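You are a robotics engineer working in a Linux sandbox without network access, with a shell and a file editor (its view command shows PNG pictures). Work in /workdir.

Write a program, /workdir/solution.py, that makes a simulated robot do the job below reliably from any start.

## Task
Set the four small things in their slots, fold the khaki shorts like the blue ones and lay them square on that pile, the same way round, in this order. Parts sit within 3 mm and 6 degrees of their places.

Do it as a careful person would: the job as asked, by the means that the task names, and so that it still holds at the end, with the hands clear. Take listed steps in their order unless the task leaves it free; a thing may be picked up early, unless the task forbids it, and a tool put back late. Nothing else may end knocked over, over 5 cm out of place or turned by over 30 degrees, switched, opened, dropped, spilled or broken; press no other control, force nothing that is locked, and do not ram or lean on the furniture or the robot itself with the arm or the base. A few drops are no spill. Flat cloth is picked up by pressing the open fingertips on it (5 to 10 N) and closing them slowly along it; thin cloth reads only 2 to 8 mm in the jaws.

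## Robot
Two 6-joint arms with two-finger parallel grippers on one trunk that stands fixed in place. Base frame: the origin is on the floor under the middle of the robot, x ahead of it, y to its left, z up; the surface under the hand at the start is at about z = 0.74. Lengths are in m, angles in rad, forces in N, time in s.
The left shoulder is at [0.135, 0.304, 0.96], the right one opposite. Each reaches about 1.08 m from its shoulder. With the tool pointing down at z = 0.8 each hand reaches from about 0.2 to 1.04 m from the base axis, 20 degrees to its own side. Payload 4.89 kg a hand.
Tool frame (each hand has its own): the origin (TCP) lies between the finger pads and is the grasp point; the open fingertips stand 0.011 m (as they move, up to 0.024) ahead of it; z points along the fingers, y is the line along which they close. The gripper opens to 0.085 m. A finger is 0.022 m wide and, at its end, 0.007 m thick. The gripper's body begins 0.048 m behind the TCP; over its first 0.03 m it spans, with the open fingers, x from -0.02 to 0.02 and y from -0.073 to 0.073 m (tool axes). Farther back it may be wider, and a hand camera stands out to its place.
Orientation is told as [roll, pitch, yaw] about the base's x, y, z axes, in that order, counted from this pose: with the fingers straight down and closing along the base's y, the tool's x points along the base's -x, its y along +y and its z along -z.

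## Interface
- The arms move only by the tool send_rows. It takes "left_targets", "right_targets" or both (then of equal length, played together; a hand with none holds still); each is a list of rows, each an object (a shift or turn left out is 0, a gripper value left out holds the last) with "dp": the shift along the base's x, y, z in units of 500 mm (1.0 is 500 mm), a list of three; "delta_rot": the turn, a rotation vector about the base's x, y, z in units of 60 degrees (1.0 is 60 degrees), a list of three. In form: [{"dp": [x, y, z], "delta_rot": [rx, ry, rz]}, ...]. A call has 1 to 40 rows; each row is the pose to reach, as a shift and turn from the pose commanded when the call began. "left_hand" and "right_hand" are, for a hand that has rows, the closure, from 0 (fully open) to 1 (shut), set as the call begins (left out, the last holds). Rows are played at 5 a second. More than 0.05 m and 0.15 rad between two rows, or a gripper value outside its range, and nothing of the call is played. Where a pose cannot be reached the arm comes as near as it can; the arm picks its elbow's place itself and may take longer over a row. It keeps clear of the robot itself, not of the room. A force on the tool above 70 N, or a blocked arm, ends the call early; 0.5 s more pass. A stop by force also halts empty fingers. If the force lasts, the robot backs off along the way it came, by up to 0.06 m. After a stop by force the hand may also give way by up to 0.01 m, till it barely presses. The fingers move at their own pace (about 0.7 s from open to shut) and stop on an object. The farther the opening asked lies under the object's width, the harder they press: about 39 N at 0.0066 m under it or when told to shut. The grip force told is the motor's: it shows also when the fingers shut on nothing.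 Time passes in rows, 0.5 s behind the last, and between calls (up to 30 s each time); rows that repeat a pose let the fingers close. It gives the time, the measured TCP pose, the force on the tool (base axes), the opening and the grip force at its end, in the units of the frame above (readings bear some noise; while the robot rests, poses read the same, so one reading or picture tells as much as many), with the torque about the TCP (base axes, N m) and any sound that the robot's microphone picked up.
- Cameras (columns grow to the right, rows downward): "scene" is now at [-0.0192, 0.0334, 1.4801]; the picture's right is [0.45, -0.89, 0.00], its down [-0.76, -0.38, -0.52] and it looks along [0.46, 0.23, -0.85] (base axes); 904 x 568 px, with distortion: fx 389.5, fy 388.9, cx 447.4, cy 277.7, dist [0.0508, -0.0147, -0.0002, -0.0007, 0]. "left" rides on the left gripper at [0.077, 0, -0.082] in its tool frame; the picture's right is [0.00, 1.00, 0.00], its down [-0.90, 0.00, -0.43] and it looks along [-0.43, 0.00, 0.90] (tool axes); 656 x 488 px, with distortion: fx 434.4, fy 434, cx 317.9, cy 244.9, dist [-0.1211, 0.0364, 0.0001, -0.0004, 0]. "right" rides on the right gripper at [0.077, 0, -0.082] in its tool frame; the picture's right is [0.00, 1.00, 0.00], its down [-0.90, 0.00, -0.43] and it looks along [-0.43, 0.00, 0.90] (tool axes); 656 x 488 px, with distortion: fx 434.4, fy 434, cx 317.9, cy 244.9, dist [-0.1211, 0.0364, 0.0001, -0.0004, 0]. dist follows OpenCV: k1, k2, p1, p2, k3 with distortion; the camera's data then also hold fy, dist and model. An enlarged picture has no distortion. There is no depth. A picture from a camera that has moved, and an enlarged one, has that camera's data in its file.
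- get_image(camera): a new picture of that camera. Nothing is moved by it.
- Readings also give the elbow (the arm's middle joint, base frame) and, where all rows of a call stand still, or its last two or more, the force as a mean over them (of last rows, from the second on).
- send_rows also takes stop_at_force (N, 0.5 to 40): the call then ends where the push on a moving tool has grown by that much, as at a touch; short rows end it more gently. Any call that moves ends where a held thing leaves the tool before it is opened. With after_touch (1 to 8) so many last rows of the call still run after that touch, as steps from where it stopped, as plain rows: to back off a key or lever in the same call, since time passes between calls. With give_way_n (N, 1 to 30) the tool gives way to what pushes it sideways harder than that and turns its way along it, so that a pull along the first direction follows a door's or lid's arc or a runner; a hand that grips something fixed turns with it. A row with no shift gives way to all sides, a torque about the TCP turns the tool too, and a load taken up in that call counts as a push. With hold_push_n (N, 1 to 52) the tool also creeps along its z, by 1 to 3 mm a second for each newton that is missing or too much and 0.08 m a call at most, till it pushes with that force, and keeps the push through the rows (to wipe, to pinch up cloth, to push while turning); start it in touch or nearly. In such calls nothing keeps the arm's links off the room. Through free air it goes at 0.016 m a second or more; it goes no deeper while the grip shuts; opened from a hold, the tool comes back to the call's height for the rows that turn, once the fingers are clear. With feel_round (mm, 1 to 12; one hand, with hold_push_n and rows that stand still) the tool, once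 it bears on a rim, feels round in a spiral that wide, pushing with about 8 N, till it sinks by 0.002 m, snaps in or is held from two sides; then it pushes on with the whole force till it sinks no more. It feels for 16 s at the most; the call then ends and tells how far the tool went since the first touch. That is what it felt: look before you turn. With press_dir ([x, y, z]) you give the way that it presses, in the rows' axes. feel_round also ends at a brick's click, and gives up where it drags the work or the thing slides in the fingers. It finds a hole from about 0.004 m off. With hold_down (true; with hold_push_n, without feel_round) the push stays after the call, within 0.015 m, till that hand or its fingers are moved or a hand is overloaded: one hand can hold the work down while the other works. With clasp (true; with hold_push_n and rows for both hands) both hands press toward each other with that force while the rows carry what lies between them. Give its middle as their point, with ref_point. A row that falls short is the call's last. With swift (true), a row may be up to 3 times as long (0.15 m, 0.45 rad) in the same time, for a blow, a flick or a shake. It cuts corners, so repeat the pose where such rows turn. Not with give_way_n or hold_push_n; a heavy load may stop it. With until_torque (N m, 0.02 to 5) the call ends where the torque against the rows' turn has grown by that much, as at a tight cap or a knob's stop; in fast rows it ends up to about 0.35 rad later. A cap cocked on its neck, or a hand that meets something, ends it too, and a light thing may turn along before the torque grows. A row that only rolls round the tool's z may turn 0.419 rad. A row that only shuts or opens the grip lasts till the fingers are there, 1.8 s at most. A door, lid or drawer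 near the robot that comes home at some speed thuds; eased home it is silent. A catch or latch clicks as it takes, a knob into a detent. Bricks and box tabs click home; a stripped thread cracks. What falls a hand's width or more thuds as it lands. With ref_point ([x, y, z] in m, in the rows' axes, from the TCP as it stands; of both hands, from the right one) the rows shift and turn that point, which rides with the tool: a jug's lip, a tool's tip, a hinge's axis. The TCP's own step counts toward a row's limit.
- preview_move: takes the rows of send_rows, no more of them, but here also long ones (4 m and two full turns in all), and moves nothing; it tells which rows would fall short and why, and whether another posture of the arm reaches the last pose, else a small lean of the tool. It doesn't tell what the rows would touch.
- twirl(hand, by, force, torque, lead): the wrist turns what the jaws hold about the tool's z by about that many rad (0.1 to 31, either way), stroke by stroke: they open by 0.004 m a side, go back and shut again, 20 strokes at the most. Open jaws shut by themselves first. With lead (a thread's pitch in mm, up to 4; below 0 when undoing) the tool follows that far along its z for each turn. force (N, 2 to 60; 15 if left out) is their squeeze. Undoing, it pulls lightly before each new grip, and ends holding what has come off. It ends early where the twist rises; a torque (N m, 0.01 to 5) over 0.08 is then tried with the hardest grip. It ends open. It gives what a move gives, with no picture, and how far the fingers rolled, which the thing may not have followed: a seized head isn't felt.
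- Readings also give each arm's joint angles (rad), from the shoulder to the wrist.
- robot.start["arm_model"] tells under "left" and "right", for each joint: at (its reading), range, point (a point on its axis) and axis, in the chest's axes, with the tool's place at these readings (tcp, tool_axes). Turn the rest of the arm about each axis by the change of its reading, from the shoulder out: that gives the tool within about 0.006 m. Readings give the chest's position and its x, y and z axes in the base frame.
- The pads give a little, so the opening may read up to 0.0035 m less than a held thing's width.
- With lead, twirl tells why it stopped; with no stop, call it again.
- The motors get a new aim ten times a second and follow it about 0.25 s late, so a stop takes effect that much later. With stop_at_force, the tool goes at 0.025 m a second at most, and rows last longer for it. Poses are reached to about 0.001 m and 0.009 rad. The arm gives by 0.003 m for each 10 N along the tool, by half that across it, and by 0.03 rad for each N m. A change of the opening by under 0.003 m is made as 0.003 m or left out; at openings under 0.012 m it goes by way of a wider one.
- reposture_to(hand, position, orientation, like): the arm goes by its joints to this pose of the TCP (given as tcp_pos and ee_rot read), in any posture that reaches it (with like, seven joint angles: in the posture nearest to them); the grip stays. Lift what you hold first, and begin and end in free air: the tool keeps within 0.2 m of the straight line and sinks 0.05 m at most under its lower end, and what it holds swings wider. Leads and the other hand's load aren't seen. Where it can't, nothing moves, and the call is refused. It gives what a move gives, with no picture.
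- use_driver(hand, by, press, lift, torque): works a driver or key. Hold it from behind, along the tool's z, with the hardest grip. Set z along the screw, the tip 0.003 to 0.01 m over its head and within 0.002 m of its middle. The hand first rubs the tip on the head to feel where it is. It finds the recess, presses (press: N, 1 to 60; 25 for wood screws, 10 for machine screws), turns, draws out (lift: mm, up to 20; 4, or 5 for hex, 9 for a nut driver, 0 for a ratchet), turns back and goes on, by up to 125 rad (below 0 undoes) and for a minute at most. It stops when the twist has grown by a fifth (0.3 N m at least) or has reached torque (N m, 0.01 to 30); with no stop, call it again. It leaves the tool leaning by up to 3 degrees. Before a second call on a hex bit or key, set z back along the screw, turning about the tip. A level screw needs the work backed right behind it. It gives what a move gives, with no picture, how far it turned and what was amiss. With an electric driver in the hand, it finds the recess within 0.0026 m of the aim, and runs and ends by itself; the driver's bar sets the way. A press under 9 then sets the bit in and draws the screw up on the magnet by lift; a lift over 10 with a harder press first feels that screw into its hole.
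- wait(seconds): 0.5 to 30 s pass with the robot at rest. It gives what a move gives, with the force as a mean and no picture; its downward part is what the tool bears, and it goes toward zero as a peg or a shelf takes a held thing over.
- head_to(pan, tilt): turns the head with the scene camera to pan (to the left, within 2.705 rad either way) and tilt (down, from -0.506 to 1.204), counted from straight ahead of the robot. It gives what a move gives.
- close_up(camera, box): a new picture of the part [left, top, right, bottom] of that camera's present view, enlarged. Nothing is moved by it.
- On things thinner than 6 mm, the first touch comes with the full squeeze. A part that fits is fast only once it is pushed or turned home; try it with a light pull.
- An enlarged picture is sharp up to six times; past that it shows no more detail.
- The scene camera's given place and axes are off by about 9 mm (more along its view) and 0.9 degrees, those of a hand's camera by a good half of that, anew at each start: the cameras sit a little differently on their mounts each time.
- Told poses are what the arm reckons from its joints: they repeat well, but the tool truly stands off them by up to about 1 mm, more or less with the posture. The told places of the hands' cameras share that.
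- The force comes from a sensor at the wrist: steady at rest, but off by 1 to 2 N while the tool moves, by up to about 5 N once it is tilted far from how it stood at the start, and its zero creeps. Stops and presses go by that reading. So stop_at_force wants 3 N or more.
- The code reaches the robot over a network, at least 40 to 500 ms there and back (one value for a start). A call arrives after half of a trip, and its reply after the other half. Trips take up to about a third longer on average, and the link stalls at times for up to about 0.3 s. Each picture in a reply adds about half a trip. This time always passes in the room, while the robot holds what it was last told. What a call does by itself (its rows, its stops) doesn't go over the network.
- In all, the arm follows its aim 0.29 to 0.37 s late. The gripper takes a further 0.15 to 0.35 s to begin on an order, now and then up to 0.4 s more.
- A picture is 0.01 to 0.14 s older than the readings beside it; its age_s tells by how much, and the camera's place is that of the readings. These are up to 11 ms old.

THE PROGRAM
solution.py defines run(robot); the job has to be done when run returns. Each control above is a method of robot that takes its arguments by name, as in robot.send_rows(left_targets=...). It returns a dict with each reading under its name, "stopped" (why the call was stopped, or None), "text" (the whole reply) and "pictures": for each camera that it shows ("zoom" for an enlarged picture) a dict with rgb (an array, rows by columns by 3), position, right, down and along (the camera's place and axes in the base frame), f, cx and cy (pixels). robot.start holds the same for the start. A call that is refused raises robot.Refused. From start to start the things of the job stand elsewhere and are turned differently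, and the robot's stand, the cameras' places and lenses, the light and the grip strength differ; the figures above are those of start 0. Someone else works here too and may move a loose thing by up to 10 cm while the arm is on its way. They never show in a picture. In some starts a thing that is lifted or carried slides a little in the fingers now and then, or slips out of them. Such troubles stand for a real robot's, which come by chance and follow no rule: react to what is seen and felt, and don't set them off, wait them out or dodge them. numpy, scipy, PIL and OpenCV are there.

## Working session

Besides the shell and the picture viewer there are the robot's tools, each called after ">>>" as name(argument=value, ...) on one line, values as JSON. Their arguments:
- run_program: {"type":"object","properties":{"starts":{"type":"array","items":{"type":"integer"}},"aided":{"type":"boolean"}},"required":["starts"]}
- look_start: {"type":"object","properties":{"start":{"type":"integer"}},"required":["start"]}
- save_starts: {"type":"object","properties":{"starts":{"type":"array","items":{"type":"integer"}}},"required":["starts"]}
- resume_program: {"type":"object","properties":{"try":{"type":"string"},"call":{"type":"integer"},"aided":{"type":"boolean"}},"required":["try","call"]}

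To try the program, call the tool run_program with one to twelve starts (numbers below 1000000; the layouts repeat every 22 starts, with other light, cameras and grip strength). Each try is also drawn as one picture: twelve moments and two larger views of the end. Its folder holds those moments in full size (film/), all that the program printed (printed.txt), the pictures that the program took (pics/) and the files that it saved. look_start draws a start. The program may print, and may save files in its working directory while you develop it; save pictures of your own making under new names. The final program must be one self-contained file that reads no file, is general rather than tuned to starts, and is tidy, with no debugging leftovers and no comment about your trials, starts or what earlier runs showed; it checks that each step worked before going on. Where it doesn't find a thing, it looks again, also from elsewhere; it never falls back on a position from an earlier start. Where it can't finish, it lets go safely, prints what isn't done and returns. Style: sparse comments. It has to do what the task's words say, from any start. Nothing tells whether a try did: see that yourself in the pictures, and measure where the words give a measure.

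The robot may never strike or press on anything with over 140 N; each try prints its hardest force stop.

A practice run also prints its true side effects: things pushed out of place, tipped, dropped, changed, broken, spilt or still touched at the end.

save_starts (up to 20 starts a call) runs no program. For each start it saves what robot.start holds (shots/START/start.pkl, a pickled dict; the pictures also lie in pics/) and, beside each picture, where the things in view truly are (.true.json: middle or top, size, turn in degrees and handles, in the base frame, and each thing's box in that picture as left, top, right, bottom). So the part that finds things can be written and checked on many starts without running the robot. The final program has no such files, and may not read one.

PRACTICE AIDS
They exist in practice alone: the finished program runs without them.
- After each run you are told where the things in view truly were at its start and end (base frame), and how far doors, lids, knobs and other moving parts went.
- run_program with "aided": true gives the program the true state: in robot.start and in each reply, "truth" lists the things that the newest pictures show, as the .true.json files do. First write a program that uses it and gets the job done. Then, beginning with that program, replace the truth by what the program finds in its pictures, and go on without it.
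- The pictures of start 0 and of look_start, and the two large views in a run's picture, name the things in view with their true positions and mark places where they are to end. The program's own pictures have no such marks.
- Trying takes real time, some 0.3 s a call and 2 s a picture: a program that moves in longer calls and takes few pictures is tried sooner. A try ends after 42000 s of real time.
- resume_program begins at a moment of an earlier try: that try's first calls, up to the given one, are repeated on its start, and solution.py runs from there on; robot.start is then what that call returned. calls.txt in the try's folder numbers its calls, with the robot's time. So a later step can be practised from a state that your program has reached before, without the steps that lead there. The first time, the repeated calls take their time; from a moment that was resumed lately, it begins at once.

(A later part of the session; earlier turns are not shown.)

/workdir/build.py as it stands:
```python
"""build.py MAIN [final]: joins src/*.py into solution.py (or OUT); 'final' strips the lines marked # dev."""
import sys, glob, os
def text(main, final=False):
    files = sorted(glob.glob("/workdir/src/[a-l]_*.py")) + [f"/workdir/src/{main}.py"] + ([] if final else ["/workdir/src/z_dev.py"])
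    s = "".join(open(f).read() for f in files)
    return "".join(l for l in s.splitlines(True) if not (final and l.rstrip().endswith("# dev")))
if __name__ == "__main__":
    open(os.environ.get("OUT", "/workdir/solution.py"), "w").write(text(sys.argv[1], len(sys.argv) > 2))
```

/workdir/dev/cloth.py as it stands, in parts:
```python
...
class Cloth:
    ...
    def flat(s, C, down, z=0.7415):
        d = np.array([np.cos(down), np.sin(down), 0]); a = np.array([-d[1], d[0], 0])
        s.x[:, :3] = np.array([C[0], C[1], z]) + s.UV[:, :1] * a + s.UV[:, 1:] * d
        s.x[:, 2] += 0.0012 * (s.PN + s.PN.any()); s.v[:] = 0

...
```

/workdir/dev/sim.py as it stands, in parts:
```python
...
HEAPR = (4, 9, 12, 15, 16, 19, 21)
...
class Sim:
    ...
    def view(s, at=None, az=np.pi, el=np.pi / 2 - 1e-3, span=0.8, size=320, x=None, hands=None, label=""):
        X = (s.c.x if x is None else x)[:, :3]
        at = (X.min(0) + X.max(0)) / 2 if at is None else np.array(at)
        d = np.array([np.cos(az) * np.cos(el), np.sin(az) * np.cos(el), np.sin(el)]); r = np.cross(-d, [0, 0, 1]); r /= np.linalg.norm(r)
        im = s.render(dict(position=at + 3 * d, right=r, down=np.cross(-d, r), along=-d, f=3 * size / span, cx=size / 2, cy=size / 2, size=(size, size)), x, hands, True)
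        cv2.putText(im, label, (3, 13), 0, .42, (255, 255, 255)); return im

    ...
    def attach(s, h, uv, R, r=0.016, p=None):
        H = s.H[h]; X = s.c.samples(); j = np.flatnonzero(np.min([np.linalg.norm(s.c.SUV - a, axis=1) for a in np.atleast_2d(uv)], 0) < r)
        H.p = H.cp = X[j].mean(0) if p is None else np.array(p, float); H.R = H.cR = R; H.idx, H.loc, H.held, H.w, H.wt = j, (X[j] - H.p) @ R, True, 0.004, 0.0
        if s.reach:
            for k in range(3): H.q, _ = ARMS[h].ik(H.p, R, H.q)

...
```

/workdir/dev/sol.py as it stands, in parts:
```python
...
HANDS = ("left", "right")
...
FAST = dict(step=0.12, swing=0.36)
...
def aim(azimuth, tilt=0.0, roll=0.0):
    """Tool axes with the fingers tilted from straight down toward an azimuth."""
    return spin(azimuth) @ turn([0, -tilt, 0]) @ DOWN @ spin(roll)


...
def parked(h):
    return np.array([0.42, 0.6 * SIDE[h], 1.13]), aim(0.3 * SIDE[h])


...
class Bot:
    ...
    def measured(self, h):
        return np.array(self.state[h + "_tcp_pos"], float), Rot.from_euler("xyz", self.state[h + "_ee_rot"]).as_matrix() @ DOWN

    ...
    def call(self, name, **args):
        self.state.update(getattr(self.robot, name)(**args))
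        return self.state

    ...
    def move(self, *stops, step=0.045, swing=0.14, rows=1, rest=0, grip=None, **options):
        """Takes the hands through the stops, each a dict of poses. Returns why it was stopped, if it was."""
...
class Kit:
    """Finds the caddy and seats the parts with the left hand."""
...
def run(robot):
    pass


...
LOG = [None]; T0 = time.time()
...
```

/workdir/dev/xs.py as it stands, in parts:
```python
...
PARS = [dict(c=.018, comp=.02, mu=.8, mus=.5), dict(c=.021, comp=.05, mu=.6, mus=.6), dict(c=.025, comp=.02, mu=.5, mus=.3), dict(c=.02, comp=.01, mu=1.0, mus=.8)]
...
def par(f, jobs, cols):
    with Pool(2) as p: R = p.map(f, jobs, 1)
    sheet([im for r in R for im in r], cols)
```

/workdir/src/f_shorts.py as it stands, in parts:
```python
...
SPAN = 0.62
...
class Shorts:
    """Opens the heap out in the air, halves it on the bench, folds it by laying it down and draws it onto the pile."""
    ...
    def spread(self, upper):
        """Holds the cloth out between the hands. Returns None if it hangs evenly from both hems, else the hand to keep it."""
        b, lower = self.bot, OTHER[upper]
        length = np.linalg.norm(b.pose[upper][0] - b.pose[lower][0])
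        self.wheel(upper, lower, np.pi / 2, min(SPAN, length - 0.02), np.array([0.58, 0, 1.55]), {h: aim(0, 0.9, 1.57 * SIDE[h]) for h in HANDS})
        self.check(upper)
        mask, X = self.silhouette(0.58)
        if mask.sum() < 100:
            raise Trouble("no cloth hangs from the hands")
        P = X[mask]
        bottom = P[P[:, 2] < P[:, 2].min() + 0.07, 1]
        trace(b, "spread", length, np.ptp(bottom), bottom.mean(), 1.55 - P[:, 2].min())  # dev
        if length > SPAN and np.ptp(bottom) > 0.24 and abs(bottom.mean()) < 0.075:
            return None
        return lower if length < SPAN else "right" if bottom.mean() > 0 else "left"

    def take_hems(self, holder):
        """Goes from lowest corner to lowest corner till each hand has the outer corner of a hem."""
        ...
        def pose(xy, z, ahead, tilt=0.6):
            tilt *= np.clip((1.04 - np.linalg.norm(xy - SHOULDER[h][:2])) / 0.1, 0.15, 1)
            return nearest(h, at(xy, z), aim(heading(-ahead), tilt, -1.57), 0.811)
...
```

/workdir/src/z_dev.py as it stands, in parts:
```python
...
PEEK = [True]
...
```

```bash
cd /workdir && cat src/d_parts.py
```

```text
class Kit:
    """Finds the caddy and seats the parts with the left hand."""

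    def __init__(self, bot):
        self.bot = bot
        self.caddy = None
        self.edge = None
        self.lying = {}
        self.failed = []
        self.done = set()

    def world(self, xy, z):
        return at(self.caddy[:2] + rot2(self.caddy[2]) @ xy, z)

    def local(self, xy):
        return (xy[..., :2] - self.caddy[:2]) @ rot2(self.caddy[2])

    def in_caddy(self, p):
        return box_distance(self.local(p), np.array([0.062, 0.095])) < 0

    def survey(self):
        b = self.bot
        b.move({h: parked(h) for h in HANDS}, grip={h: 0.085 for h in HANDS}, **FAST)
        for pan, tilt in ((0.15, 0.85), (-0.3, 0.9), (0.5, 0.8), (0.0, 0.55), (0.0, 1.15)):
            b.call("head_to", pan=pan, tilt=tilt)
            self.caddy, score = find_caddy(b.look("scene"), [0.7, 0.1], (0.55, 0.6), np.arange(-np.pi, np.pi, 0.12), 0.003)
            if score > 0.62 and self.calibrate("left"):
                return self.find_edge()
        raise Trouble("the caddy wasn't found")

    def caddy_in(self, view):
        place, score = find_caddy(view, self.caddy, (0.15, 0.17), self.caddy[2] + np.arange(-0.12, 0.13, 0.03), 0.0012)
        return slot_edges(view, place) if score > 0.6 else {}

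    def calibrate(self, h):
        """Measures how the hand's camera sits on its mount, from views of the empty slots."""
        b, shots = self.bot, []
        for offset, distance, swivel, slant in (((0, 0), 0.24, -1.2, 0.35), ((0, 0), 0.24, 1.2, 0.35), ((0.03, 0), 0.36, 0, 0.1), ((-0.14, 0), 0.4, 0.4 * SIDE[h], 0)):
            b.go(h, eye(h, self.world(offset, RIM), distance, swivel, slant), **FAST)
            view = b.look(h)
            edges = self.caddy_in(view)
            if edges:
                shots.append((view, edges))
        if len(shots) < 3:
            return False
        mount, caddy, error = calibrate(shots, self.caddy)
        trace(b, "calibrated", h, mount, caddy, error, len(shots))  # dev
        if error < 0.0005:
            b.mount[h], self.caddy = mount, caddy
        return error < 0.0005

    def relocate(self):
        """Measures the caddy's place anew by its empty slots."""
        self.bot.go("left", eye("left", at(self.caddy, RIM), 0.24, 0.4, 0.2), **FAST)
        view, known = self.bot.look("left"), self.caddy
        edges = slot_edges(view, known, set(PARTS) - self.done)
        if edges:
            self.caddy = least_squares(lambda p: 1000 * np.r_[slot_misfit(view, edges, p), 0.02 * (p - known)], known, x_scale=0.005, loss="soft_l1", f_scale=0.3).x
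        trace(self.bot, "relocated", self.caddy - known, list(edges))  # dev

    def find_edge(self):
        """The bench's front edge, along the caddy's x."""
        view = self.bot.look("left")
        X = grid(self.world([-0.27, 0], 0), (0.07, 0.26), TABLE, 0.001, self.caddy[2])
        top = view.sample(X, logs(view.rgb) @ np.float32([3, 0.5, -3]))[:, abs(self.local(X[0])[:, 1]) > 0.12]
        step = np.median(cv2.filter2D(top, -1, np.sign(np.arange(-12.0, 13))[:, None]), axis=1)
        self.edge = self.local(X[step.argmax(), 0])[0]
        trace(self.bot, "edge", self.edge)  # dev

    def slot(self, name):
        size, middle = PARTS[name]
        return self.world(middle, FLOOR + size[2] / 2), spin(self.caddy[2] + np.pi / 2)

    def search(self, names):
        """Looks over the bench till each named part has been seen."""
        b, names = self.bot, sorted(names)
        allowed = lambda xy: self.local(xy)[..., 0] > self.edge - 0.01
        for offset, distance, swivel in (((-0.12, 0), 0.4, 0.4), ((-0.1, 0.12), 0.36, -0.5), ((-0.1, -0.14), 0.36, 1.1), ((0.05, 0), 0.5, 0)):
            b.go("left", eye("left", self.world(offset, BOARD), distance, swivel, 0), grip=0.085, **FAST)
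            view = b.look("left")
            for name in list(names):
                near, score = spot(view, name, allowed)
                seen = score > 0.09 and outline(view, name, near)
                trace(b, "spot", name, near, score)  # dev
                if seen:
                    self.lying[name] = near, view.plane(cv2.findNonZero(np.uint8(seen[0]))[::5, 0], near[2])[:, :2]
                    names.remove(name)
            if not names:
                break
        return not names

    def inspect(self, name, near, twist=0.0):
        """Pose of a part from two close views, with its z as far up as its shape allows."""
        views = []
        for swivel, slant in ((0.9, 0.4), (-0.3, 0.5)):
            self.bot.go("left", eye("left", near, 0.2, swivel + twist, slant), grip=0.085, **FAST)
            views.append(self.bot.look("left"))
        fit = fit_part(name, views, near, RIM if self.in_caddy(near) else 0)
        trace(self.bot, "fit", name, *((fit[0], np.degrees(heading(fit[1][:, 0])), np.degrees(np.arccos(abs(fit[1][2, 2]))), fit[2]) if fit else ()))  # dev
        if fit is None or fit[2] > 2.5 or not (FLOOR + 0.002 if self.in_caddy(fit[0]) else TABLE) < fit[0][2] < RIM + 0.03:
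            return None
        p, R, _ = fit
        R = max((R @ turn([a, 0, 0]) for a in np.arange(0, 2 * np.pi, np.pi / 2 if name == "chalk" else np.pi)), key=lambda Q: Q[2, 2])
        return p, R

    def seated(self, name, p, R, felt):
        """A part that was felt to sink into its slot need only be seen there."""
        goal, Q = self.slot(name)
        off = np.linalg.norm((p - goal)[:2])
        square = (name == "tape" or abs(R[:, 0] @ Q[:, 1]) < 0.1) and R[2, 2] > np.cos(0.11)
        return off < 0.005 if felt else square and off < 0.003 and p[2] < goal[2] - 0.001

    def ground(self, P, name):
        """Height of what stands under each point, leaving out the named part."""
        xy = self.local(P)
        z = np.where(box_distance(xy + [0.078, 0], np.array([0.145, 0.11])) < 0.003, BOARD, TABLE)
        z = np.where(box_distance(xy, np.array([0.062, 0.095])) < 0.003, RIM, z)
        for other, (_, points) in self.lying.items():
            if other != name:
                z = np.where(np.linalg.norm(P[:, None, :2] - points, axis=2).min(1) < 0.004, RIM + 0.015, z)
        return z

    def grips(self, name, p, R, size, swivels, tilts):
        """Ways to take a box by its top: (cost, TCP, tool axes, width)."""
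        for a, tilt in product(swivels, tilts):
            Q = R @ spin(a) @ DOWN @ turn([0, tilt, 0])
            width = size[0] if abs(np.sin(a)) > 0.7 else size[1]
            tip = p + R[:, 2] * (0.0085 + 0.011 * abs(np.sin(tilt)) - size[2] / 2)
            corners = tip + np.array([[x, side * (width / 2 + y), 0] for x in (-0.011, 0, 0.011) for side in (-1, 1) for y in (0.003, 0.009, 0.015)]) @ Q.T
            lack = max(0, (self.ground(corners, name) + 0.0015 - corners[:, 2]).max())
            tcp = tip + lack * R[:, 2] / R[2, 2] - fingertip(width) * Q[:, 2]
            tried = sum(np.linalg.norm(tcp - q) < 0.01 and angle(Q, R_) < 0.14 for q, R_ in self.failed)
            if lack < size[2] - 0.013 and reaches("left", tcp + 0.05 * UP, Q):
                yield 2 * abs(tilt) + 10 * width + 300 * lack + 0.2 * abs(posture("left", tcp, Q)[2]) + tried, tcp, Q, width

    def spare_place(self, name):
        spots = [self.world([x, y], BOARD) for x in (-0.15, -0.135, -0.165, -0.12, -0.18) for y in (0, 0.02, -0.02, 0.04, -0.04, 0.06, -0.06)]
        others = np.vstack([points for other, (_, points) in self.lying.items() if other != name] + [self.caddy[None, :2]])
        return max(spots, key=lambda p: min(0.07, np.linalg.norm(others - p[:2], axis=1).min()))

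    def plan(self, name, p, R):
        """Grip and release for the part's next move: to its slot if it lies flat, else flat onto the board."""
        size = np.array(PARTS[name][0])
        halves, twelfths = np.array([0, np.pi]), np.arange(12) * np.pi / 6
        swivels = {"tape": twelfths, "magnet": halves + np.pi / 2}.get(name, twelfths[::3])
        spare, (slot, square) = self.spare_place(name) + UP * size[2] / 2, self.slot(name)
        jobs = []
        if R[2, 2] < np.cos(0.95):
            R = max((R @ turn([a, 0, 0]) for a in (-np.pi / 2, np.pi / 2)), key=lambda Q: Q[2, 2])
            goals = [(spare + 0.003 * UP, spin(a) @ turn([over, 0, 0])) for a in twelfths for over in (-1.25, 1.25)]
            jobs.append((self.grips(name, p, R, size[[0, 2, 1]], halves + np.pi / 2, [-0.35]), goals))
        else:
            if R[2, 2] > np.cos(0.14) and not self.in_caddy(p):
                R = spin(heading(R[:, 0]))
                p = at(p, min((z + size[2] / 2 for z in (TABLE, BOARD)), key=lambda z: abs(z - p[2])))
                goals = [(slot, square @ spin(a)) for a in (twelfths if name == "tape" else halves)]
                jobs.append((self.grips(name, p, R, size, swivels, [0, -0.15, -0.3, -0.42]), goals))
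            jobs.append((self.grips(name, p, R, size, swivels, [0, -0.3, 0.3, -0.55, 0.55]), [(spare, square @ spin(a)) for a in halves]))
        for grips, goals in jobs:
            options = []
            for (cost, tcp, Q, width), (goal, G) in product(grips, goals):
                end = goal + G @ R.T @ (tcp - p), G @ R.T @ Q
                if min(Q[2, 0], end[1][2, 0]) > -0.45 and reaches("left", end[0] + 0.03 * UP, end[1]):
                    options.append((cost + 0.2 * abs(posture("left", *end)[2]), (tcp, Q), end, width, goal))
            for _, start, end, width, goal in sorted(options, key=lambda option: option[0])[:30]:
                if self.bot.clear("left", *start) and self.bot.clear("left", *end):
                    return start, end, width, goal
        return None

    def lower(self, p, R):
        """Sets the held part down. Where it bears on a slot's rim, it is tried a little to each side."""
        b, h = self.bot, "left"
        for i, (along, across) in enumerate(((0, 0), (1.4, 0), (-1.4, 0), (0, 1.2), (0, -1.2), (2.6, 0), (-2.6, 0), (0, 0))):
            q = p + 0.001 * (along * unit(at(R[:, 0], 0)) + across * R[:, 1])
            if i:
                b.go(h, b.shifted(h, 0.003 * UP), (q + 0.01 * UP, R))
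            b.go(h, (q - 0.002 * UP, R), step=0.0025, stop_at_force=4)
            trace(b, "lowered", b.measured(h)[0] - p)  # dev
            if not self.in_caddy(p) or b.measured(h)[0][2] - p[2] < 0.0035:
                return True
        return False

    def shift(self, start, end, width):
        """Takes a part at one pose of the hand and sets it down at another. Returns whether it arrived, and went all the way down."""
        b, h, carried = self.bot, "left", False
        above = lambda pose, by: (pose[0] + by * UP, pose[1])
        before = lambda by: (start[0] - by * start[1][:, 2], start[1])
        b.go(h, above(before(0.03), 0.04), before(0.022), grip=min(0.085, width + 0.016), **FAST)
        if not b.go(h, start, stop_at_force=8):
            b.jaw(h, width - 0.006, rest=1)
            trace(b, "gripped", width)  # dev
            if abs(b.width(h) - width + 0.0015) < 0.003:
                cruise = max(start[0][2], end[0][2]) + 0.03
                slipped = b.go(h, (at(start[0], cruise), start[1]), (at(end[0], cruise), end[1]), above(end, 0.012), swing=0.25, rest=1)
                carried = not slipped and b.width(h) > width - 0.005
        down = carried and self.lower(*end) and b.width(h) > width - 0.005
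        if not carried:
            self.failed.append(start)
        b.jaw(h, min(0.085, width + 0.012))
        b.go(h, b.shifted(h, 0.04 * UP - 0.01 * b.pose[h][1][:, 2]), rows=2)
        return carried, down

    def settle(self, name, near):
        felt = nudged = False
        for attempt in range(10):
            pose = None
            for twist in ((0, 0.6), (0.5, -0.5), (-0.5, 0))[attempt // 2 % 3]:
                pose = pose or (None if near is None else self.inspect(name, near, twist))
            if pose is None:
                self.lying.pop(name, None)
                self.search(set(PARTS) - self.done)
                near = self.lying.get(name, [None])[0]
                continue
            self.lying[name] = pose[0], (pose[0] + grid([0, 0], np.array(PARTS[name][0][:2]) / 2, 0, 0.004).reshape(-1, 3) @ pose[1].T)[:, :2]
            if self.seated(name, *pose, felt):
                self.done.add(name)
                return
            if nudged and not self.in_caddy(pose[0]):
                self.relocate()
            plan = self.plan(name, *pose)
            trace(self.bot, "plan", name, *((plan[0][0], plan[1][0], plan[2], plan[0][1][:, 2], plan[1][1][:, 2]) if plan else ()))  # dev
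            near = pose[0] + 0.005 * UP
            if plan:
                nudged |= self.in_caddy(pose[0])
                carried, felt = self.shift(*plan[:3])
                near = plan[3] + 0.005 * UP if carried else None

    def seat_all(self):
        """Seats the parts, those in the middle of the board first."""
        guess = lambda name: self.lying.get(name, [None])[0]
        for _ in range(2):
            todo = [name for name in PARTS if name not in self.done]
            if todo:
                self.search(todo)
            for name in sorted(todo, key=lambda name: 1 if guess(name) is None else np.linalg.norm(self.local(guess(name)) + [0.13, 0])):
                self.settle(name, guess(name))
# NOTES (dev only)
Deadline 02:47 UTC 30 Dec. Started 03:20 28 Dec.
## Sim facts
- run_program: starts in ONE call run in parallel; separate calls are sequential; call blocks me. Output ~900 tokens/start.
- Cloth awake => ~30x slower than real time; asleep ~2x. Program CPU time counts as sim time.
- Program runs in /workdir/runs/NNN_startS (cwd), can import /workdir/dev/*.py during development.
- get_image returns rep["pictures"][cam]; send_rows returns no pictures. truth updated with get_image (aided).
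## Scene (same bench, robot stand shifts). Board centre per layout:
0 (.395,.03) 1 (.495,.03) 2 (.395,.13) 3 (.445,.18) 4 (~.795,.13) 5 (.745,.08) 6 (.495,.08) 7,8,11,19,20 (.445,.08) 9,13 (.395,.13) 10,18 (.495,.13) 12,15 (.845,.08) 14 (.495,.23) 16 (.745,.08) 17 (.495,.08) 21 (.445,.18)
```

```bash
cd /workdir && sed -n 150,242p dev/cloth.py; cat dev/x17.py dev/t10.py dev/rp.py dev/vis.py; cat src/m_none.py
```

```text
        s.UV, s.T, s.marks, s.PN = mesh(*res); th = th if not s.PN.any() else 0.0018
        s.par = dict(mu=mu, mus=mus, damp=damp, air=air, alpha=alpha, th=th, dt=dt, comp=comp)
        n = s.n = len(s.UV)
        ed = {}
        for t in s.T:
            for k in range(3):
                ed.setdefault(tuple(sorted((t[k], t[(k + 1) % 3]))), []).append(t[(k + 2) % 3])
        E = np.array(list(ed), np.int64)
        s.E = np.ascontiguousarray(E[np.random.default_rng(0).permutation(len(E))])
        s.L = np.linalg.norm(s.UV[s.E[:, 0]] - s.UV[s.E[:, 1]], axis=1)
        cr = lambda a, b: abs(a[0] * b[1] - a[1] * b[0])
        cot = lambda a, b: a @ b / cr(a, b)
        area = sum(cr(s.UV[t[1]] - s.UV[t[0]], s.UV[t[2]] - s.UV[t[0]]) for t in s.T) / 2
        B, K = [], []
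        for (a, b), op in ed.items():
            if len(op) == 2 and np.abs(s.UV[op[0]] - s.UV[op[1]]).sum() > 1e-6:
                x0, x1, x2, x3 = s.UV[[a, b, *op]]
                e0, e1, e2, e3, e4 = x1 - x0, x2 - x0, x3 - x0, x2 - x1, x3 - x1
                c1, c2, c3, c4 = cot(e0, e1), cot(e0, e2), cot(-e0, e3), cot(-e0, e4)
                A = (cr(e0, e1) + cr(e0, e2)) / 2
                B.append((a, b, *op)); K.append(np.array([c3 + c4, c1 + c2, -c1 - c3, -c2 - c4]) * np.sqrt(9.81 * c ** 3 / A / (area / n)))
        s.B, s.K = np.array(B, np.int64), np.array(K)
        s.skip = np.eye(n, dtype=np.int64)
        s.x = np.zeros((n, 4)); s.o = np.zeros((n, 4)); s.v = np.zeros((n, 4)); s.nrm = np.zeros((n, 4))
        s.lo = np.zeros((len(E), 4)); s.hi = s.lo.copy(); s.P = np.zeros((MAXP, 4), np.int64); s.cnt = np.zeros(2, np.int64)
        s.box = np.zeros((0, 4))
        m = 4
        W = [(i / m + 1 / (3 * m), j / m + 1 / (3 * m)) for i in range(m) for j in range(m - i)]
        W = np.array([(a, b, 1 - a - b) for a, b in W] + [(1, 0, 0), (0, 1, 0), (0, 0, 1)])
        s.ST = np.repeat(s.T, len(W), 0); s.SW = np.tile(W, (len(s.T), 1))
        _, u = np.unique(np.round((np.c_[s.UV, s.PN][s.ST] * s.SW[..., None]).sum(1), 5), axis=0, return_index=True)
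        s.ST, s.SW = s.ST[u], s.SW[u]
        s.SUV = (s.UV[s.ST] * s.SW[..., None]).sum(1)

    def boxes(s, bs):
        out = []
        for cen, size, yaw in bs:
            top = cen[2] + size[2] / 2 + 0.0013 - 0.007
            hz = size[2] / 2 + 0.02
            out += [[cen[0], cen[1], top - hz, 0], [size[0] / 2 - 0.004, size[1] / 2 - 0.004, hz, 0], [np.cos(yaw), np.sin(yaw), 0, 0], [-np.sin(yaw), np.cos(yaw), 0, 0]]
        s.box = np.array(out, float)

    def samples(s, idx=slice(None)):
        return np.einsum("ijk,ij->ik", s.x[s.ST[idx], :3], s.SW[idx])

    def flat(s, C, down, z=0.7415):
        d = np.array([np.cos(down), np.sin(down), 0]); a = np.array([-d[1], d[0], 0])
        s.x[:, :3] = np.array([C[0], C[1], z]) + s.UV[:, :1] * a + s.UV[:, 1:] * d
        s.x[:, 2] += 0.0012 * (s.PN + s.PN.any()); s.v[:] = 0

    def advance(s, T, idx=(), mode=(), A=None, Bt=None, N=None):
        p = s.par; ng = len(idx)
        G = np.zeros((ng, 4), np.int64); GW, GA, GB, GN = (np.zeros((ng, 4)) for _ in range(4))
        if ng:
            G[:, :3] = s.ST[idx]; G[:, 3] = mode; GW[:, :3] = s.SW[idx]; GA[:, :3] = A; GB[:, :3] = Bt; GN[:, :3] = N
        vm = np.abs(s.v - s.v.mean(0)).max()
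        broad(s.x, s.n, s.T, len(s.T), s.E, len(s.E), s.lo, s.hi, s.skip, p["th"] + 0.0015 + min(0.012, vm * T), s.P, s.cnt)
        sub = int(round(T / p["dt"]))
        step(s.x, s.o, s.v, s.nrm, s.n, s.T, len(s.T), s.E, s.L, len(s.E), s.B, s.K, len(s.B), s.P, s.cnt, G, GW, GA, GB, GN, ng, s.box, len(s.box) // 4,
             p["dt"], sub, p["alpha"], p["damp"], p["air"], 0.004, p["th"], p["mu"], p["mus"], p["comp"])


@jit
def raster(S: "V", A: "V", T: "I", nt: "i", W: "i", H: "i", zb: "F", img: "V"):
    for t in range(nt):
        a = T[3 * t]; b = T[3 * t + 1]; c = T[3 * t + 2]
        p = S[a]; q = S[b]; r = S[c]
        if min(p.z, q.z, r.z) <= 0.0:
            continue
        D = (q.x - p.x) * (r.y - p.y) - (q.y - p.y) * (r.x - p.x)
        if abs(D) < 1e-9:
            continue
        lo = max(min(p, q, r), 0.0); hi = max(p, q, r) + 1.0
        for j in range(int(lo.y), int(min(hi.y, H))):
            for i in range(int(lo.x), int(min(hi.x, W))):
                dx = i - p.x; dy = j - p.y
                v = (dx * (r.y - p.y) - dy * (r.x - p.x)) / D; w = ((q.x - p.x) * dy - (q.y - p.y) * dx) / D; u = 1.0 - v - w
                if min(u, v, w) >= 0.0:
                    u = u * p.z; v = v * q.z; w = w * r.z; z = u + v + w
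                    if z > zb[j * W + i]:
                        zb[j * W + i] = z; img[j * W + i] = (A[a] * u + A[b] * v + A[c] * w) / z


if __name__ == "__main__":
    import time
    c = Cloth(); c.boxes([((0.6, 0.4, 0.72), (0.8, 2, 0.04), 0)]); c.flat((0.35, 0.4), 0)
    print(c.n, len(c.E))
    i = np.array([np.linalg.norm(c.SUV - c.UV[c.marks["H0"]], axis=1).argmin()]); p = c.samples(i)
    t = time.time()
    for k in range(600):
        q = p + [0, 0, 0.003 * (k < 280)]
        c.advance(0.01, i, [0], p, q, p); p = q
        if k % 100 == 99: print(k, round(time.time() - t, 2), c.cnt, {m: round(p[0, 2] - c.x[j, 2], 3) for m, j in c.marks.items()})
from xs import *
import mv, lib, time, pickle, sys
def f(job):
    seed,(inc,turn,lift)=job
    s=pickle.load(open(f"/tmp/lay{seed}.pkl","rb")); s.short=[]; lib.OUT[0]=open("/dev/null","w")
    b=Bot(s); C=np.array(s.truth()[0]["own_corners"])
    c,u,v=mv.fold(b,C,inc,turn,lift); C=np.array(s.truth()[0]["own_corners"]); s.H["left"].p=np.array([0,2,1.])
    o=np.round((C[2:,:2]-c)@np.c_[u,v]*1000).astype(int).tolist()
    print(job,o,s.short[:2],flush=True)
    return [s.view(span=.6,size=260,label=f"{seed} {inc} {turn} {o}")]
V=eval(sys.argv[1])
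if __name__=="__main__": par(f,[(sd,v) for sd in (0,1,3,6) for v in V],len(V))
from xs import *
import exp10, lib, io
from x7 import hh
def f(start):
    lay=start%22; s=Sim(lay,**PARS[1],res=(12,15,9)); 
    T=s.truth
    def truth():
        t=T(); x=s.c.x[:,:3]; t[0]["corners"]=[x[np.argmax(x[:,:2]@d)].tolist() for d in ([-1,1],[0,1],[1,1],[1,-1])]; return t
    s.truth=truth
    b=hh(s,.62,.15,.52); s.reach=True
    for h,H in s.H.items():
        for k in range(5): H.q,_=ARMS[h].ik(H.p,H.R,H.q)
    ims=[]; lib.OUT[0]=open(f"/tmp/t9_{start}.txt","w")
    olog=lib.log
    def log(b,*a):
        olog(b,*a)
        if a[0] in ("clear","lifted","hang","legs","pack","drag","end"): ims.append(s.view(span=.6,size=200,el=1.5699 if a[0] in ("clear","pack","end") else .5,az=np.pi if a[0] in ("clear","pack","end") else -2.2,label=f"{start} {a[0]}"+(txt(score(s))[-18:] if a[0] in ("pack","end") else "")))
    exp10.log=log
    exp10.rest(b,start,*s.board,np.array(s.pile[:2]),s.pile[2])
    print(start,round(s.t),s.short[:6],len(s.short),flush=True)
    return (ims[:7]+[ims[0]*0]*8)[:7]+ims[-1:]
par(f,[int(a) for a in sys.argv[1:]],8)
"""Pictures of a run by the log's phases: rp.py RUN COLS WIDTH 'phase:cam:k,...' starts..."""
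import glob, re, sys, os, cv2, numpy as np
from mont import mont
def pics(run, s):
    d = f"/workdir/runs/{run}_start{s}"
    T = [float(l.split()[1]) for l in open(d + "/calls.txt") if "get_image" in l or "close_up" in l]
    F = [f for f in sorted(glob.glob(d + "/pics/*.png")) if not os.path.basename(f).startswith("000")]
    return list(zip(T, F))
def after(run, s, phase, cam, k=0, nth=0):
    L = [float(m.group(1)) for l in open(f"/workdir/runs/{run}_start{s}/log.txt") for m in [re.match(r"\[([\d.]+)\|\d+\] (.*?) \|", l)] if m and m.group(2).startswith(phase)]
    if not L: return None
    t = L[nth]
    F = [f for tt, f in pics(run, s) if tt >= t - 0.06 and f.endswith(cam + ".png")]
    return F[k] if k < len(F) else None
if __name__ == "__main__":
    run, cols, w, spec = sys.argv[1:5]; out = []
    for s in sys.argv[5:]:
        for q in spec.split(","):
            q = q.split(":"); f = after(run, s, q[0].replace("_", " "), q[1], *map(int, q[2:]))
            out.append(f or np.zeros((488, 656, 3), np.uint8))
    mont(out, "/workdir/pics/m.png", int(cols), int(w))
import json, numpy as np, cv2
def load(path):
    d = json.load(open(path[:-4] + ".json"))
    d = {k: (np.array(v) if isinstance(v, list) else v) for k, v in d.items()}
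    d["rgb"] = cv2.imread(path)[:, :, ::-1].copy()
    return d
def project(p, X):
    X = np.asarray(X, float) - p["position"]
    z = X @ p["along"]; z = np.where(z < 1e-3, 1e-3, z)
    x, y = X @ p["right"] / z, X @ p["down"] / z
    d = p.get("dist")
    if d is not None:
        r2 = np.minimum(x * x + y * y, 2.5)
        k = 1 + d[0] * r2 + d[1] * r2 ** 2 + d[4] * r2 ** 3
        x, y = x * k + 2 * d[2] * x * y + d[3] * (r2 + 2 * x * x), y * k + d[2] * (r2 + 2 * y * y) + 2 * d[3] * x * y
    return np.stack([p["f"] * x + p["cx"], p.get("fy", p["f"]) * y + p["cy"]], -1)
def ortho(p, x0, x1, y0, y1, z, res=0.001):
    xs = np.arange(x1, x0, -res); ys = np.arange(y1, y0, -res)
    X = np.stack(np.broadcast_arrays(xs[:, None], ys[None, :], z), -1)
    uv = project(p, X).astype(np.float32)
    return cv2.remap(p["rgb"], uv[..., 0], uv[..., 1], cv2.INTER_LINEAR)
def grid(im, x1, y1, res, step=0.05):
    im = im.copy()
    for k in range(int(im.shape[0] * res / step) + 1):
        r = int(round(k * step / res)); cv2.line(im, (0, r), (8, r), (0, 255, 0)); cv2.putText(im, f"{x1 - k * step:.2f}", (10, r + 4), 0, 0.4, (0, 255, 0))
    for k in range(int(im.shape[1] * res / step) + 1):
        c = int(round(k * step / res)); cv2.line(im, (c, 0), (c, 8), (0, 255, 0)); cv2.putText(im, f"{y1 - k * step:.2f}", (c - 14, 20), 0, 0.4, (0, 255, 0))
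    return im


def run(robot):
    pass
```

```bash
cd /workdir
mkdir -p /tmp/st && cat > dev/hs.py <<'EOF'
"""Harness: Shorts on the surrogate.  run(layout, par, first, last, **overrides)"""
import os, subprocess, pickle, sys, io, traceback
os.environ["OMP_NUM_THREADS"] = os.environ["OPENBLAS_NUM_THREADS"] = "1"
subprocess.run("OUT=dev/sol.py python3 build.py m_none", shell=True, cwd="/workdir")
import numpy as np, cv2
cv2.setNumThreads(1)
from sim import Sim, sheet, HEAPR
from xs import PARS, score, txt, par
import sol
from sol import *
sol.PEEK[0] = False

def fresh(layout, k, seed=0):
    s = Sim(layout, seed, **PARS[k], res=(10, 12, 7)); bx, by = s.board
    b = Bot(s); kit = Kit(b); kit.caddy = np.array([bx + .078, by, 0]); kit.edge = -.272
    sh = Shorts(b, kit); s.calm = 40
    s.c.flat((bx - .15, by + .45), 0); s.c.v[:] = 0
    b.move({h: parked(h) for h in HANDS}, grip={h: 0.085 for h in HANDS}, **FAST)
    b.call("head_to", pan=0, tilt=.35)
    sh.pile = np.array(s.pile)
    return sh

def held(sh, h="left", uv=None):
    s, b = sh.bot.robot, sh.bot
    uv = uv or (s.rng.uniform(-.06, .06), s.rng.uniform(.08, .2))
    s.c.flat((s.board[0] - .15, s.board[1] + .45), 0)
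    if h == "right": s.c.flat((.5, -.25), 0, .8)
    s.attach(h, uv, aim(0)); s.calm = 0; b.call("wait", seconds=.2); b.pose[h] = b.measured(h)
    return h

def top(s, label, span=.7, size=260, at=None):
    return s.view(at=at, span=span, size=size, label=label)
def side(s, label, span=1., size=260, az=np.pi, el=.3):
    return s.view(span=span, size=size, label=label, az=az, el=el)

def save(sh, stage, key, *extra): pickle.dump((sh, extra), open(f"/tmp/st/{stage}_{key}.pkl", "wb"))
def load(stage, key):
    sh, extra = pickle.load(open(f"/tmp/st/{stage}_{key}.pkl", "rb")); sh.bot.robot.short = []
    return (sh, *extra)
def logto(key):
    sol.LOG[:] = open(f"/tmp/st/log_{key}.txt", "w"), open("/dev/null", "w")
EOF
cat > dev/s1.py <<'EOF'
from hs import *
def f(job):
    lay,k=job; key=f"{lay}_{k}"; logto(key); sh=fresh(lay,k,lay); s=sh.bot.robot; ims=[]
    ot=sol.trace
    def tr(b,*a):
        ot(b,*a)
        if a[0] in ("hoisted","took","spread","swapped"): ims.append(side(s,f"{key} {a[0]} {s.t:.0f}",size=200))
    sol.trace=tr
    try:
        sh.take_hems(held(sh,"right" if lay in HEAPR else "left")); save(sh,"hems",key); r="ok"
    except Trouble as e: r=str(e)
    sol.trace=ot
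    print(key,r,round(s.t),len(s.short),s.short[:5],flush=True)
    return (ims[:7]+[ims[0]*0]*8)[:7]+ims[-1:]
if __name__=="__main__": par(f,eval(sys.argv[1]),8)
EOF
cd dev && time python3 s1.py "[(0,1),(4,1)]"; cat /tmp/st/log_0_1.txt | cut -c1-220
```

```text
0_1 ok 37 0 []
4_1 the hems weren't found 134 0 []
[10.4|9] hoisted left | L [0.62, -0.0, 1.64] [0.0, 0.0, 0.0] 0.004 R [0.52, -0.26, 1.08] [0.0, 0.0, 0.0] 0.085 
[14.9|15] tip right [0.6419, 0.0096, 1.215] 1.21 | L [0.62, -0.0, 1.64] [0.0, 0.0, 0.0] 0.004 R [0.461, -0.094, 1.243] [0.0, 0.0, 0.0] 0.085 
[18.4|19] took right | L [0.62, -0.0, 1.64] [0.0, 0.0, 0.0] 0.004 R [0.642, 0.01, 1.215] [0.0, 0.0, 0.0] 0.0082 
[24.7|27] swapped right | L [0.52, 0.26, 1.08] [0.0, 0.0, 0.0] 0.085 R [0.62, 0.0, 1.64] [0.0, 0.0, 0.0] 0.0082 
[29.3|33] tip left [0.545, 0.0151, 1.02] 0.97 | L [0.461, 0.094, 1.003] [0.0, 0.0, 0.0] 0.085 R [0.62, 0.0, 1.64] [0.0, 0.0, 0.0] 0.0082 
[32.8|36] took left | L [0.545, 0.015, 1.02] [0.0, 0.0, 0.0] 0.0082 R [0.62, 0.0, 1.64] [0.0, 0.0, 0.0] 0.0082 
[36.6|41] spread 0.6249 0.35 -0.0041 0.42 | L [0.58, 0.302, 1.55] [0.0, 0.0, 0.0] 0.0082 R [0.58, -0.302, 1.55] [0.0, 0.0, 0.0] 0.0082 
real	2m30.081s
user	3m8.382s
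sys	0m0.266s
```

```bash
cd /workdir && cat /tmp/st/log_4_1.txt | cut -c1-200
```

```text
[10.4|9] hoisted right | L [0.52, 0.26, 1.08] [0.0, 0.0, 0.0] 0.085 R [0.62, -0.0, 1.64] [0.0, 0.0, 0.0] 0.004 
[14.9|14] tip left [0.5808, 0.0133, 1.245] 1.195 | L [0.461, 0.094, 1.228] [0.0, 0.0, 0.0] 0.085 R [0.62, -0.0, 1.64] [0.0, 0.0, 0.0] 0.004 
[18.4|18] took left | L [0.581, 0.013, 1.245] [0.0, 0.0, 0.0] 0.0082 R [0.62, -0.0, 1.64] [0.0, 0.0, 0.0] 0.004 
[24.7|26] swapped left | L [0.62, -0.0, 1.64] [0.0, 0.0, 0.0] 0.0082 R [0.52, -0.26, 1.08] [0.0, 0.0, 0.0] 0.085 
[29.3|31] tip right [0.572, -0.0311, 1.035] 0.975 | L [0.62, -0.0, 1.64] [0.0, 0.0, 0.0] 0.0082 R [0.461, -0.094, 1.008] [0.0, 0.0, 0.0] 0.085 
[32.8|35] took right | L [0.62, -0.0, 1.64] [0.0, 0.0, 0.0] 0.0082 R [0.572, -0.031, 1.035] [0.0, 0.0, 0.0] 0.0082 
[36.6|39] spread 0.6079 0.345 0.0107 0.435 | L [0.58, 0.294, 1.55] [0.0, 0.0, 0.0] 0.0082 R [0.58, -0.294, 1.55] [0.0, 0.0, 0.0] 0.0082 
[48.2|52] tip left [0.6217, 0.0696, 1.03] 0.995 | L [0.461, 0.094, 1.028] [0.0, 0.0, 0.0] 0.085 R [0.62, -0.0, 1.64] [0.0, 0.0, 0.0] 0.0082 
[51.7|56] took left | L [0.622, 0.07, 1.03] [0.0, 0.0, 0.0] 0.0082 R [0.62, -0.0, 1.64] [0.0, 0.0, 0.0] 0.0082 
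[55.5|60] spread 0.614 0.37 0.0567 0.45 | L [0.58, 0.297, 1.55] [0.0, 0.0, 0.0] 0.0082 R [0.58, -0.297, 1.55] [0.0, 0.0, 0.0] 0.0082 
[67.1|72] tip right [0.6237, -0.0649, 1.025] 0.99 | L [0.62, 0.0, 1.64] [0.0, 0.0, 0.0] 0.0082 R [0.461, -0.094, 1.023] [0.0, 0.0, 0.0] 0.085 
[70.6|76] took right | L [0.62, 0.0, 1.64] [0.0, 0.0, 0.0] 0.0082 R [0.624, -0.065, 1.025] [0.0, 0.0, 0.0] 0.0082 
[76.9|83] swapped right | L [0.52, 0.26, 1.08] [0.0, 0.0, 0.0] 0.085 R [0.62, 0.0, 1.64] [0.0, 0.0, 0.0] 0.0082 
[81.5|88] tip left [0.6083, 0.0762, 1.03] 0.995 | L [0.461, 0.094, 1.028] [0.0, 0.0, 0.0] 0.085 R [0.62, 0.0, 1.64] [0.0, 0.0, 0.0] 0.0082 
[85.0|92] took left | L [0.608, 0.076, 1.03] [0.0, 0.0, 0.0] 0.0082 R [0.62, 0.0, 1.64] [0.0, 0.0, 0.0] 0.0082 
[88.8|96] spread 0.615 0.37 0.0369 0.445 | L [0.58, 0.298, 1.55] [0.0, 0.0, 0.0] 0.0082 R [0.58, -0.298, 1.55] [0.0, 0.0, 0.0] 0.0082 
[100.4|110] tip right [0.5871, -0.0736, 1.04] 0.97 | L [0.62, 0.0, 1.64] [0.0, 0.0, 0.0] 0.0082 R [0.461, -0.094, 1.003] [0.0, 0.0, 0.0] 0.085 
[103.9|114] took right | L [0.62, 0.0, 1.64] [0.0, 0.0, 0.0] 0.0082 R [0.587, -0.074, 1.04] [0.0, 0.0, 0.0] 0.0082 
[107.7|119] spread 0.6054 0.37 0.0368 0.445 | L [0.58, 0.293, 1.55] [0.0, 0.0, 0.0] 0.0082 R [0.58, -0.293, 1.55] [0.0, 0.0, 0.0] 0.0082 
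[119.3|132] tip left [0.648, 0.0449, 1.03] 0.99 | L [0.461, 0.094, 1.023] [0.0, 0.0, 0.0] 0.085 R [0.62, -0.0, 1.64] [0.0, 0.0, 0.0] 0.0082 
[122.8|136] took left | L [0.648, 0.045, 1.03] [0.0, 0.0, 0.0] 0.0082 R [0.62, -0.0, 1.64] [0.0, 0.0, 0.0] 0.0082 
[126.6|141] spread 0.6123 0.39 0.0182 0.43 | L [0.58, 0.296, 1.55] [0.0, 0.0, 0.0] 0.0082 R [0.58, -0.296, 1.55] [0.0, 0.0, 0.0] 0.0082 
```

View /workdir/pics/m.png

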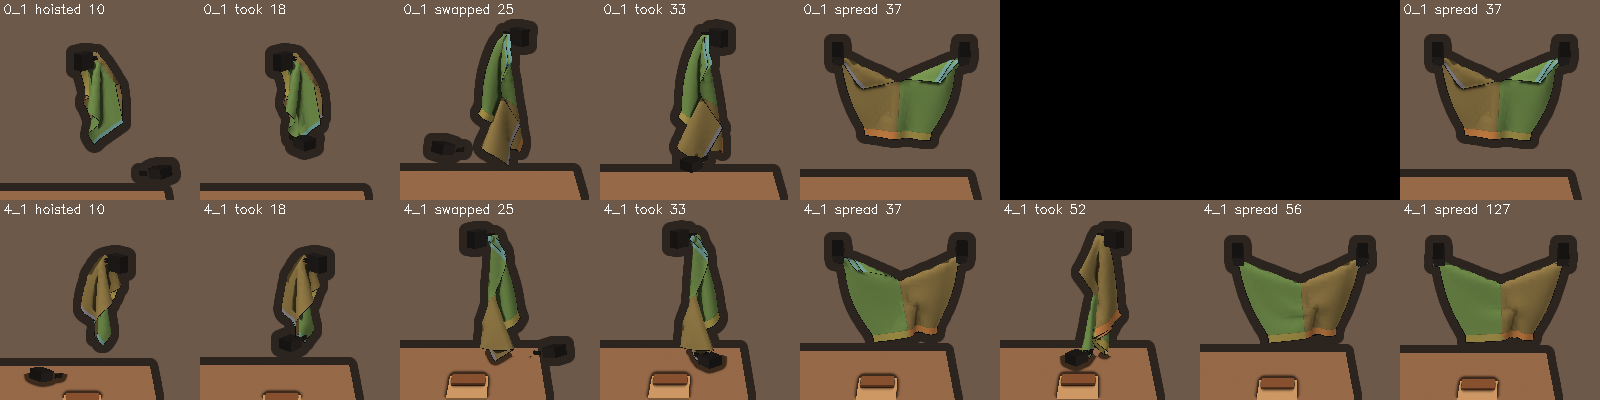

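```bash
cd /workdir && python3 - <<'EOF'
import re
p='src/f_shorts.py'; s=open(p).read()
s=s.replace("if length > SPAN and np.ptp(bottom) > 0.24 and abs(bottom.mean()) < 0.075:","if np.ptp(bottom) > 0.27 and abs(bottom.mean()) < 0.075:")
s=s.replace('return lower if length < SPAN else "right" if bottom.mean() > 0 else "left"','return "right" if bottom.mean() > 0 else "left"')
s=s.replace("min(SPAN, length - 0.02)","min(SPAN, length - 0.005)")
open(p,'w').write(s)
EOF
cd dev && time python3 s1.py "[(4,1),(12,2),(14,0),(17,3),(5,2),(9,1),(15,0),(6,2)]"
```

```text
4_1 ok 37 0 []
14_0 ok 37 0 []
12_2 ok 89 0 []
17_3 ok 37 0 []
5_2 ok 37 0 []
9_1 ok 89 0 []
15_0 the hems weren't found 111 0 []
6_2 the hems weren't found 120 0 []
real	6m11.060s
user	10m33.372s
sys	0m0.726s
```

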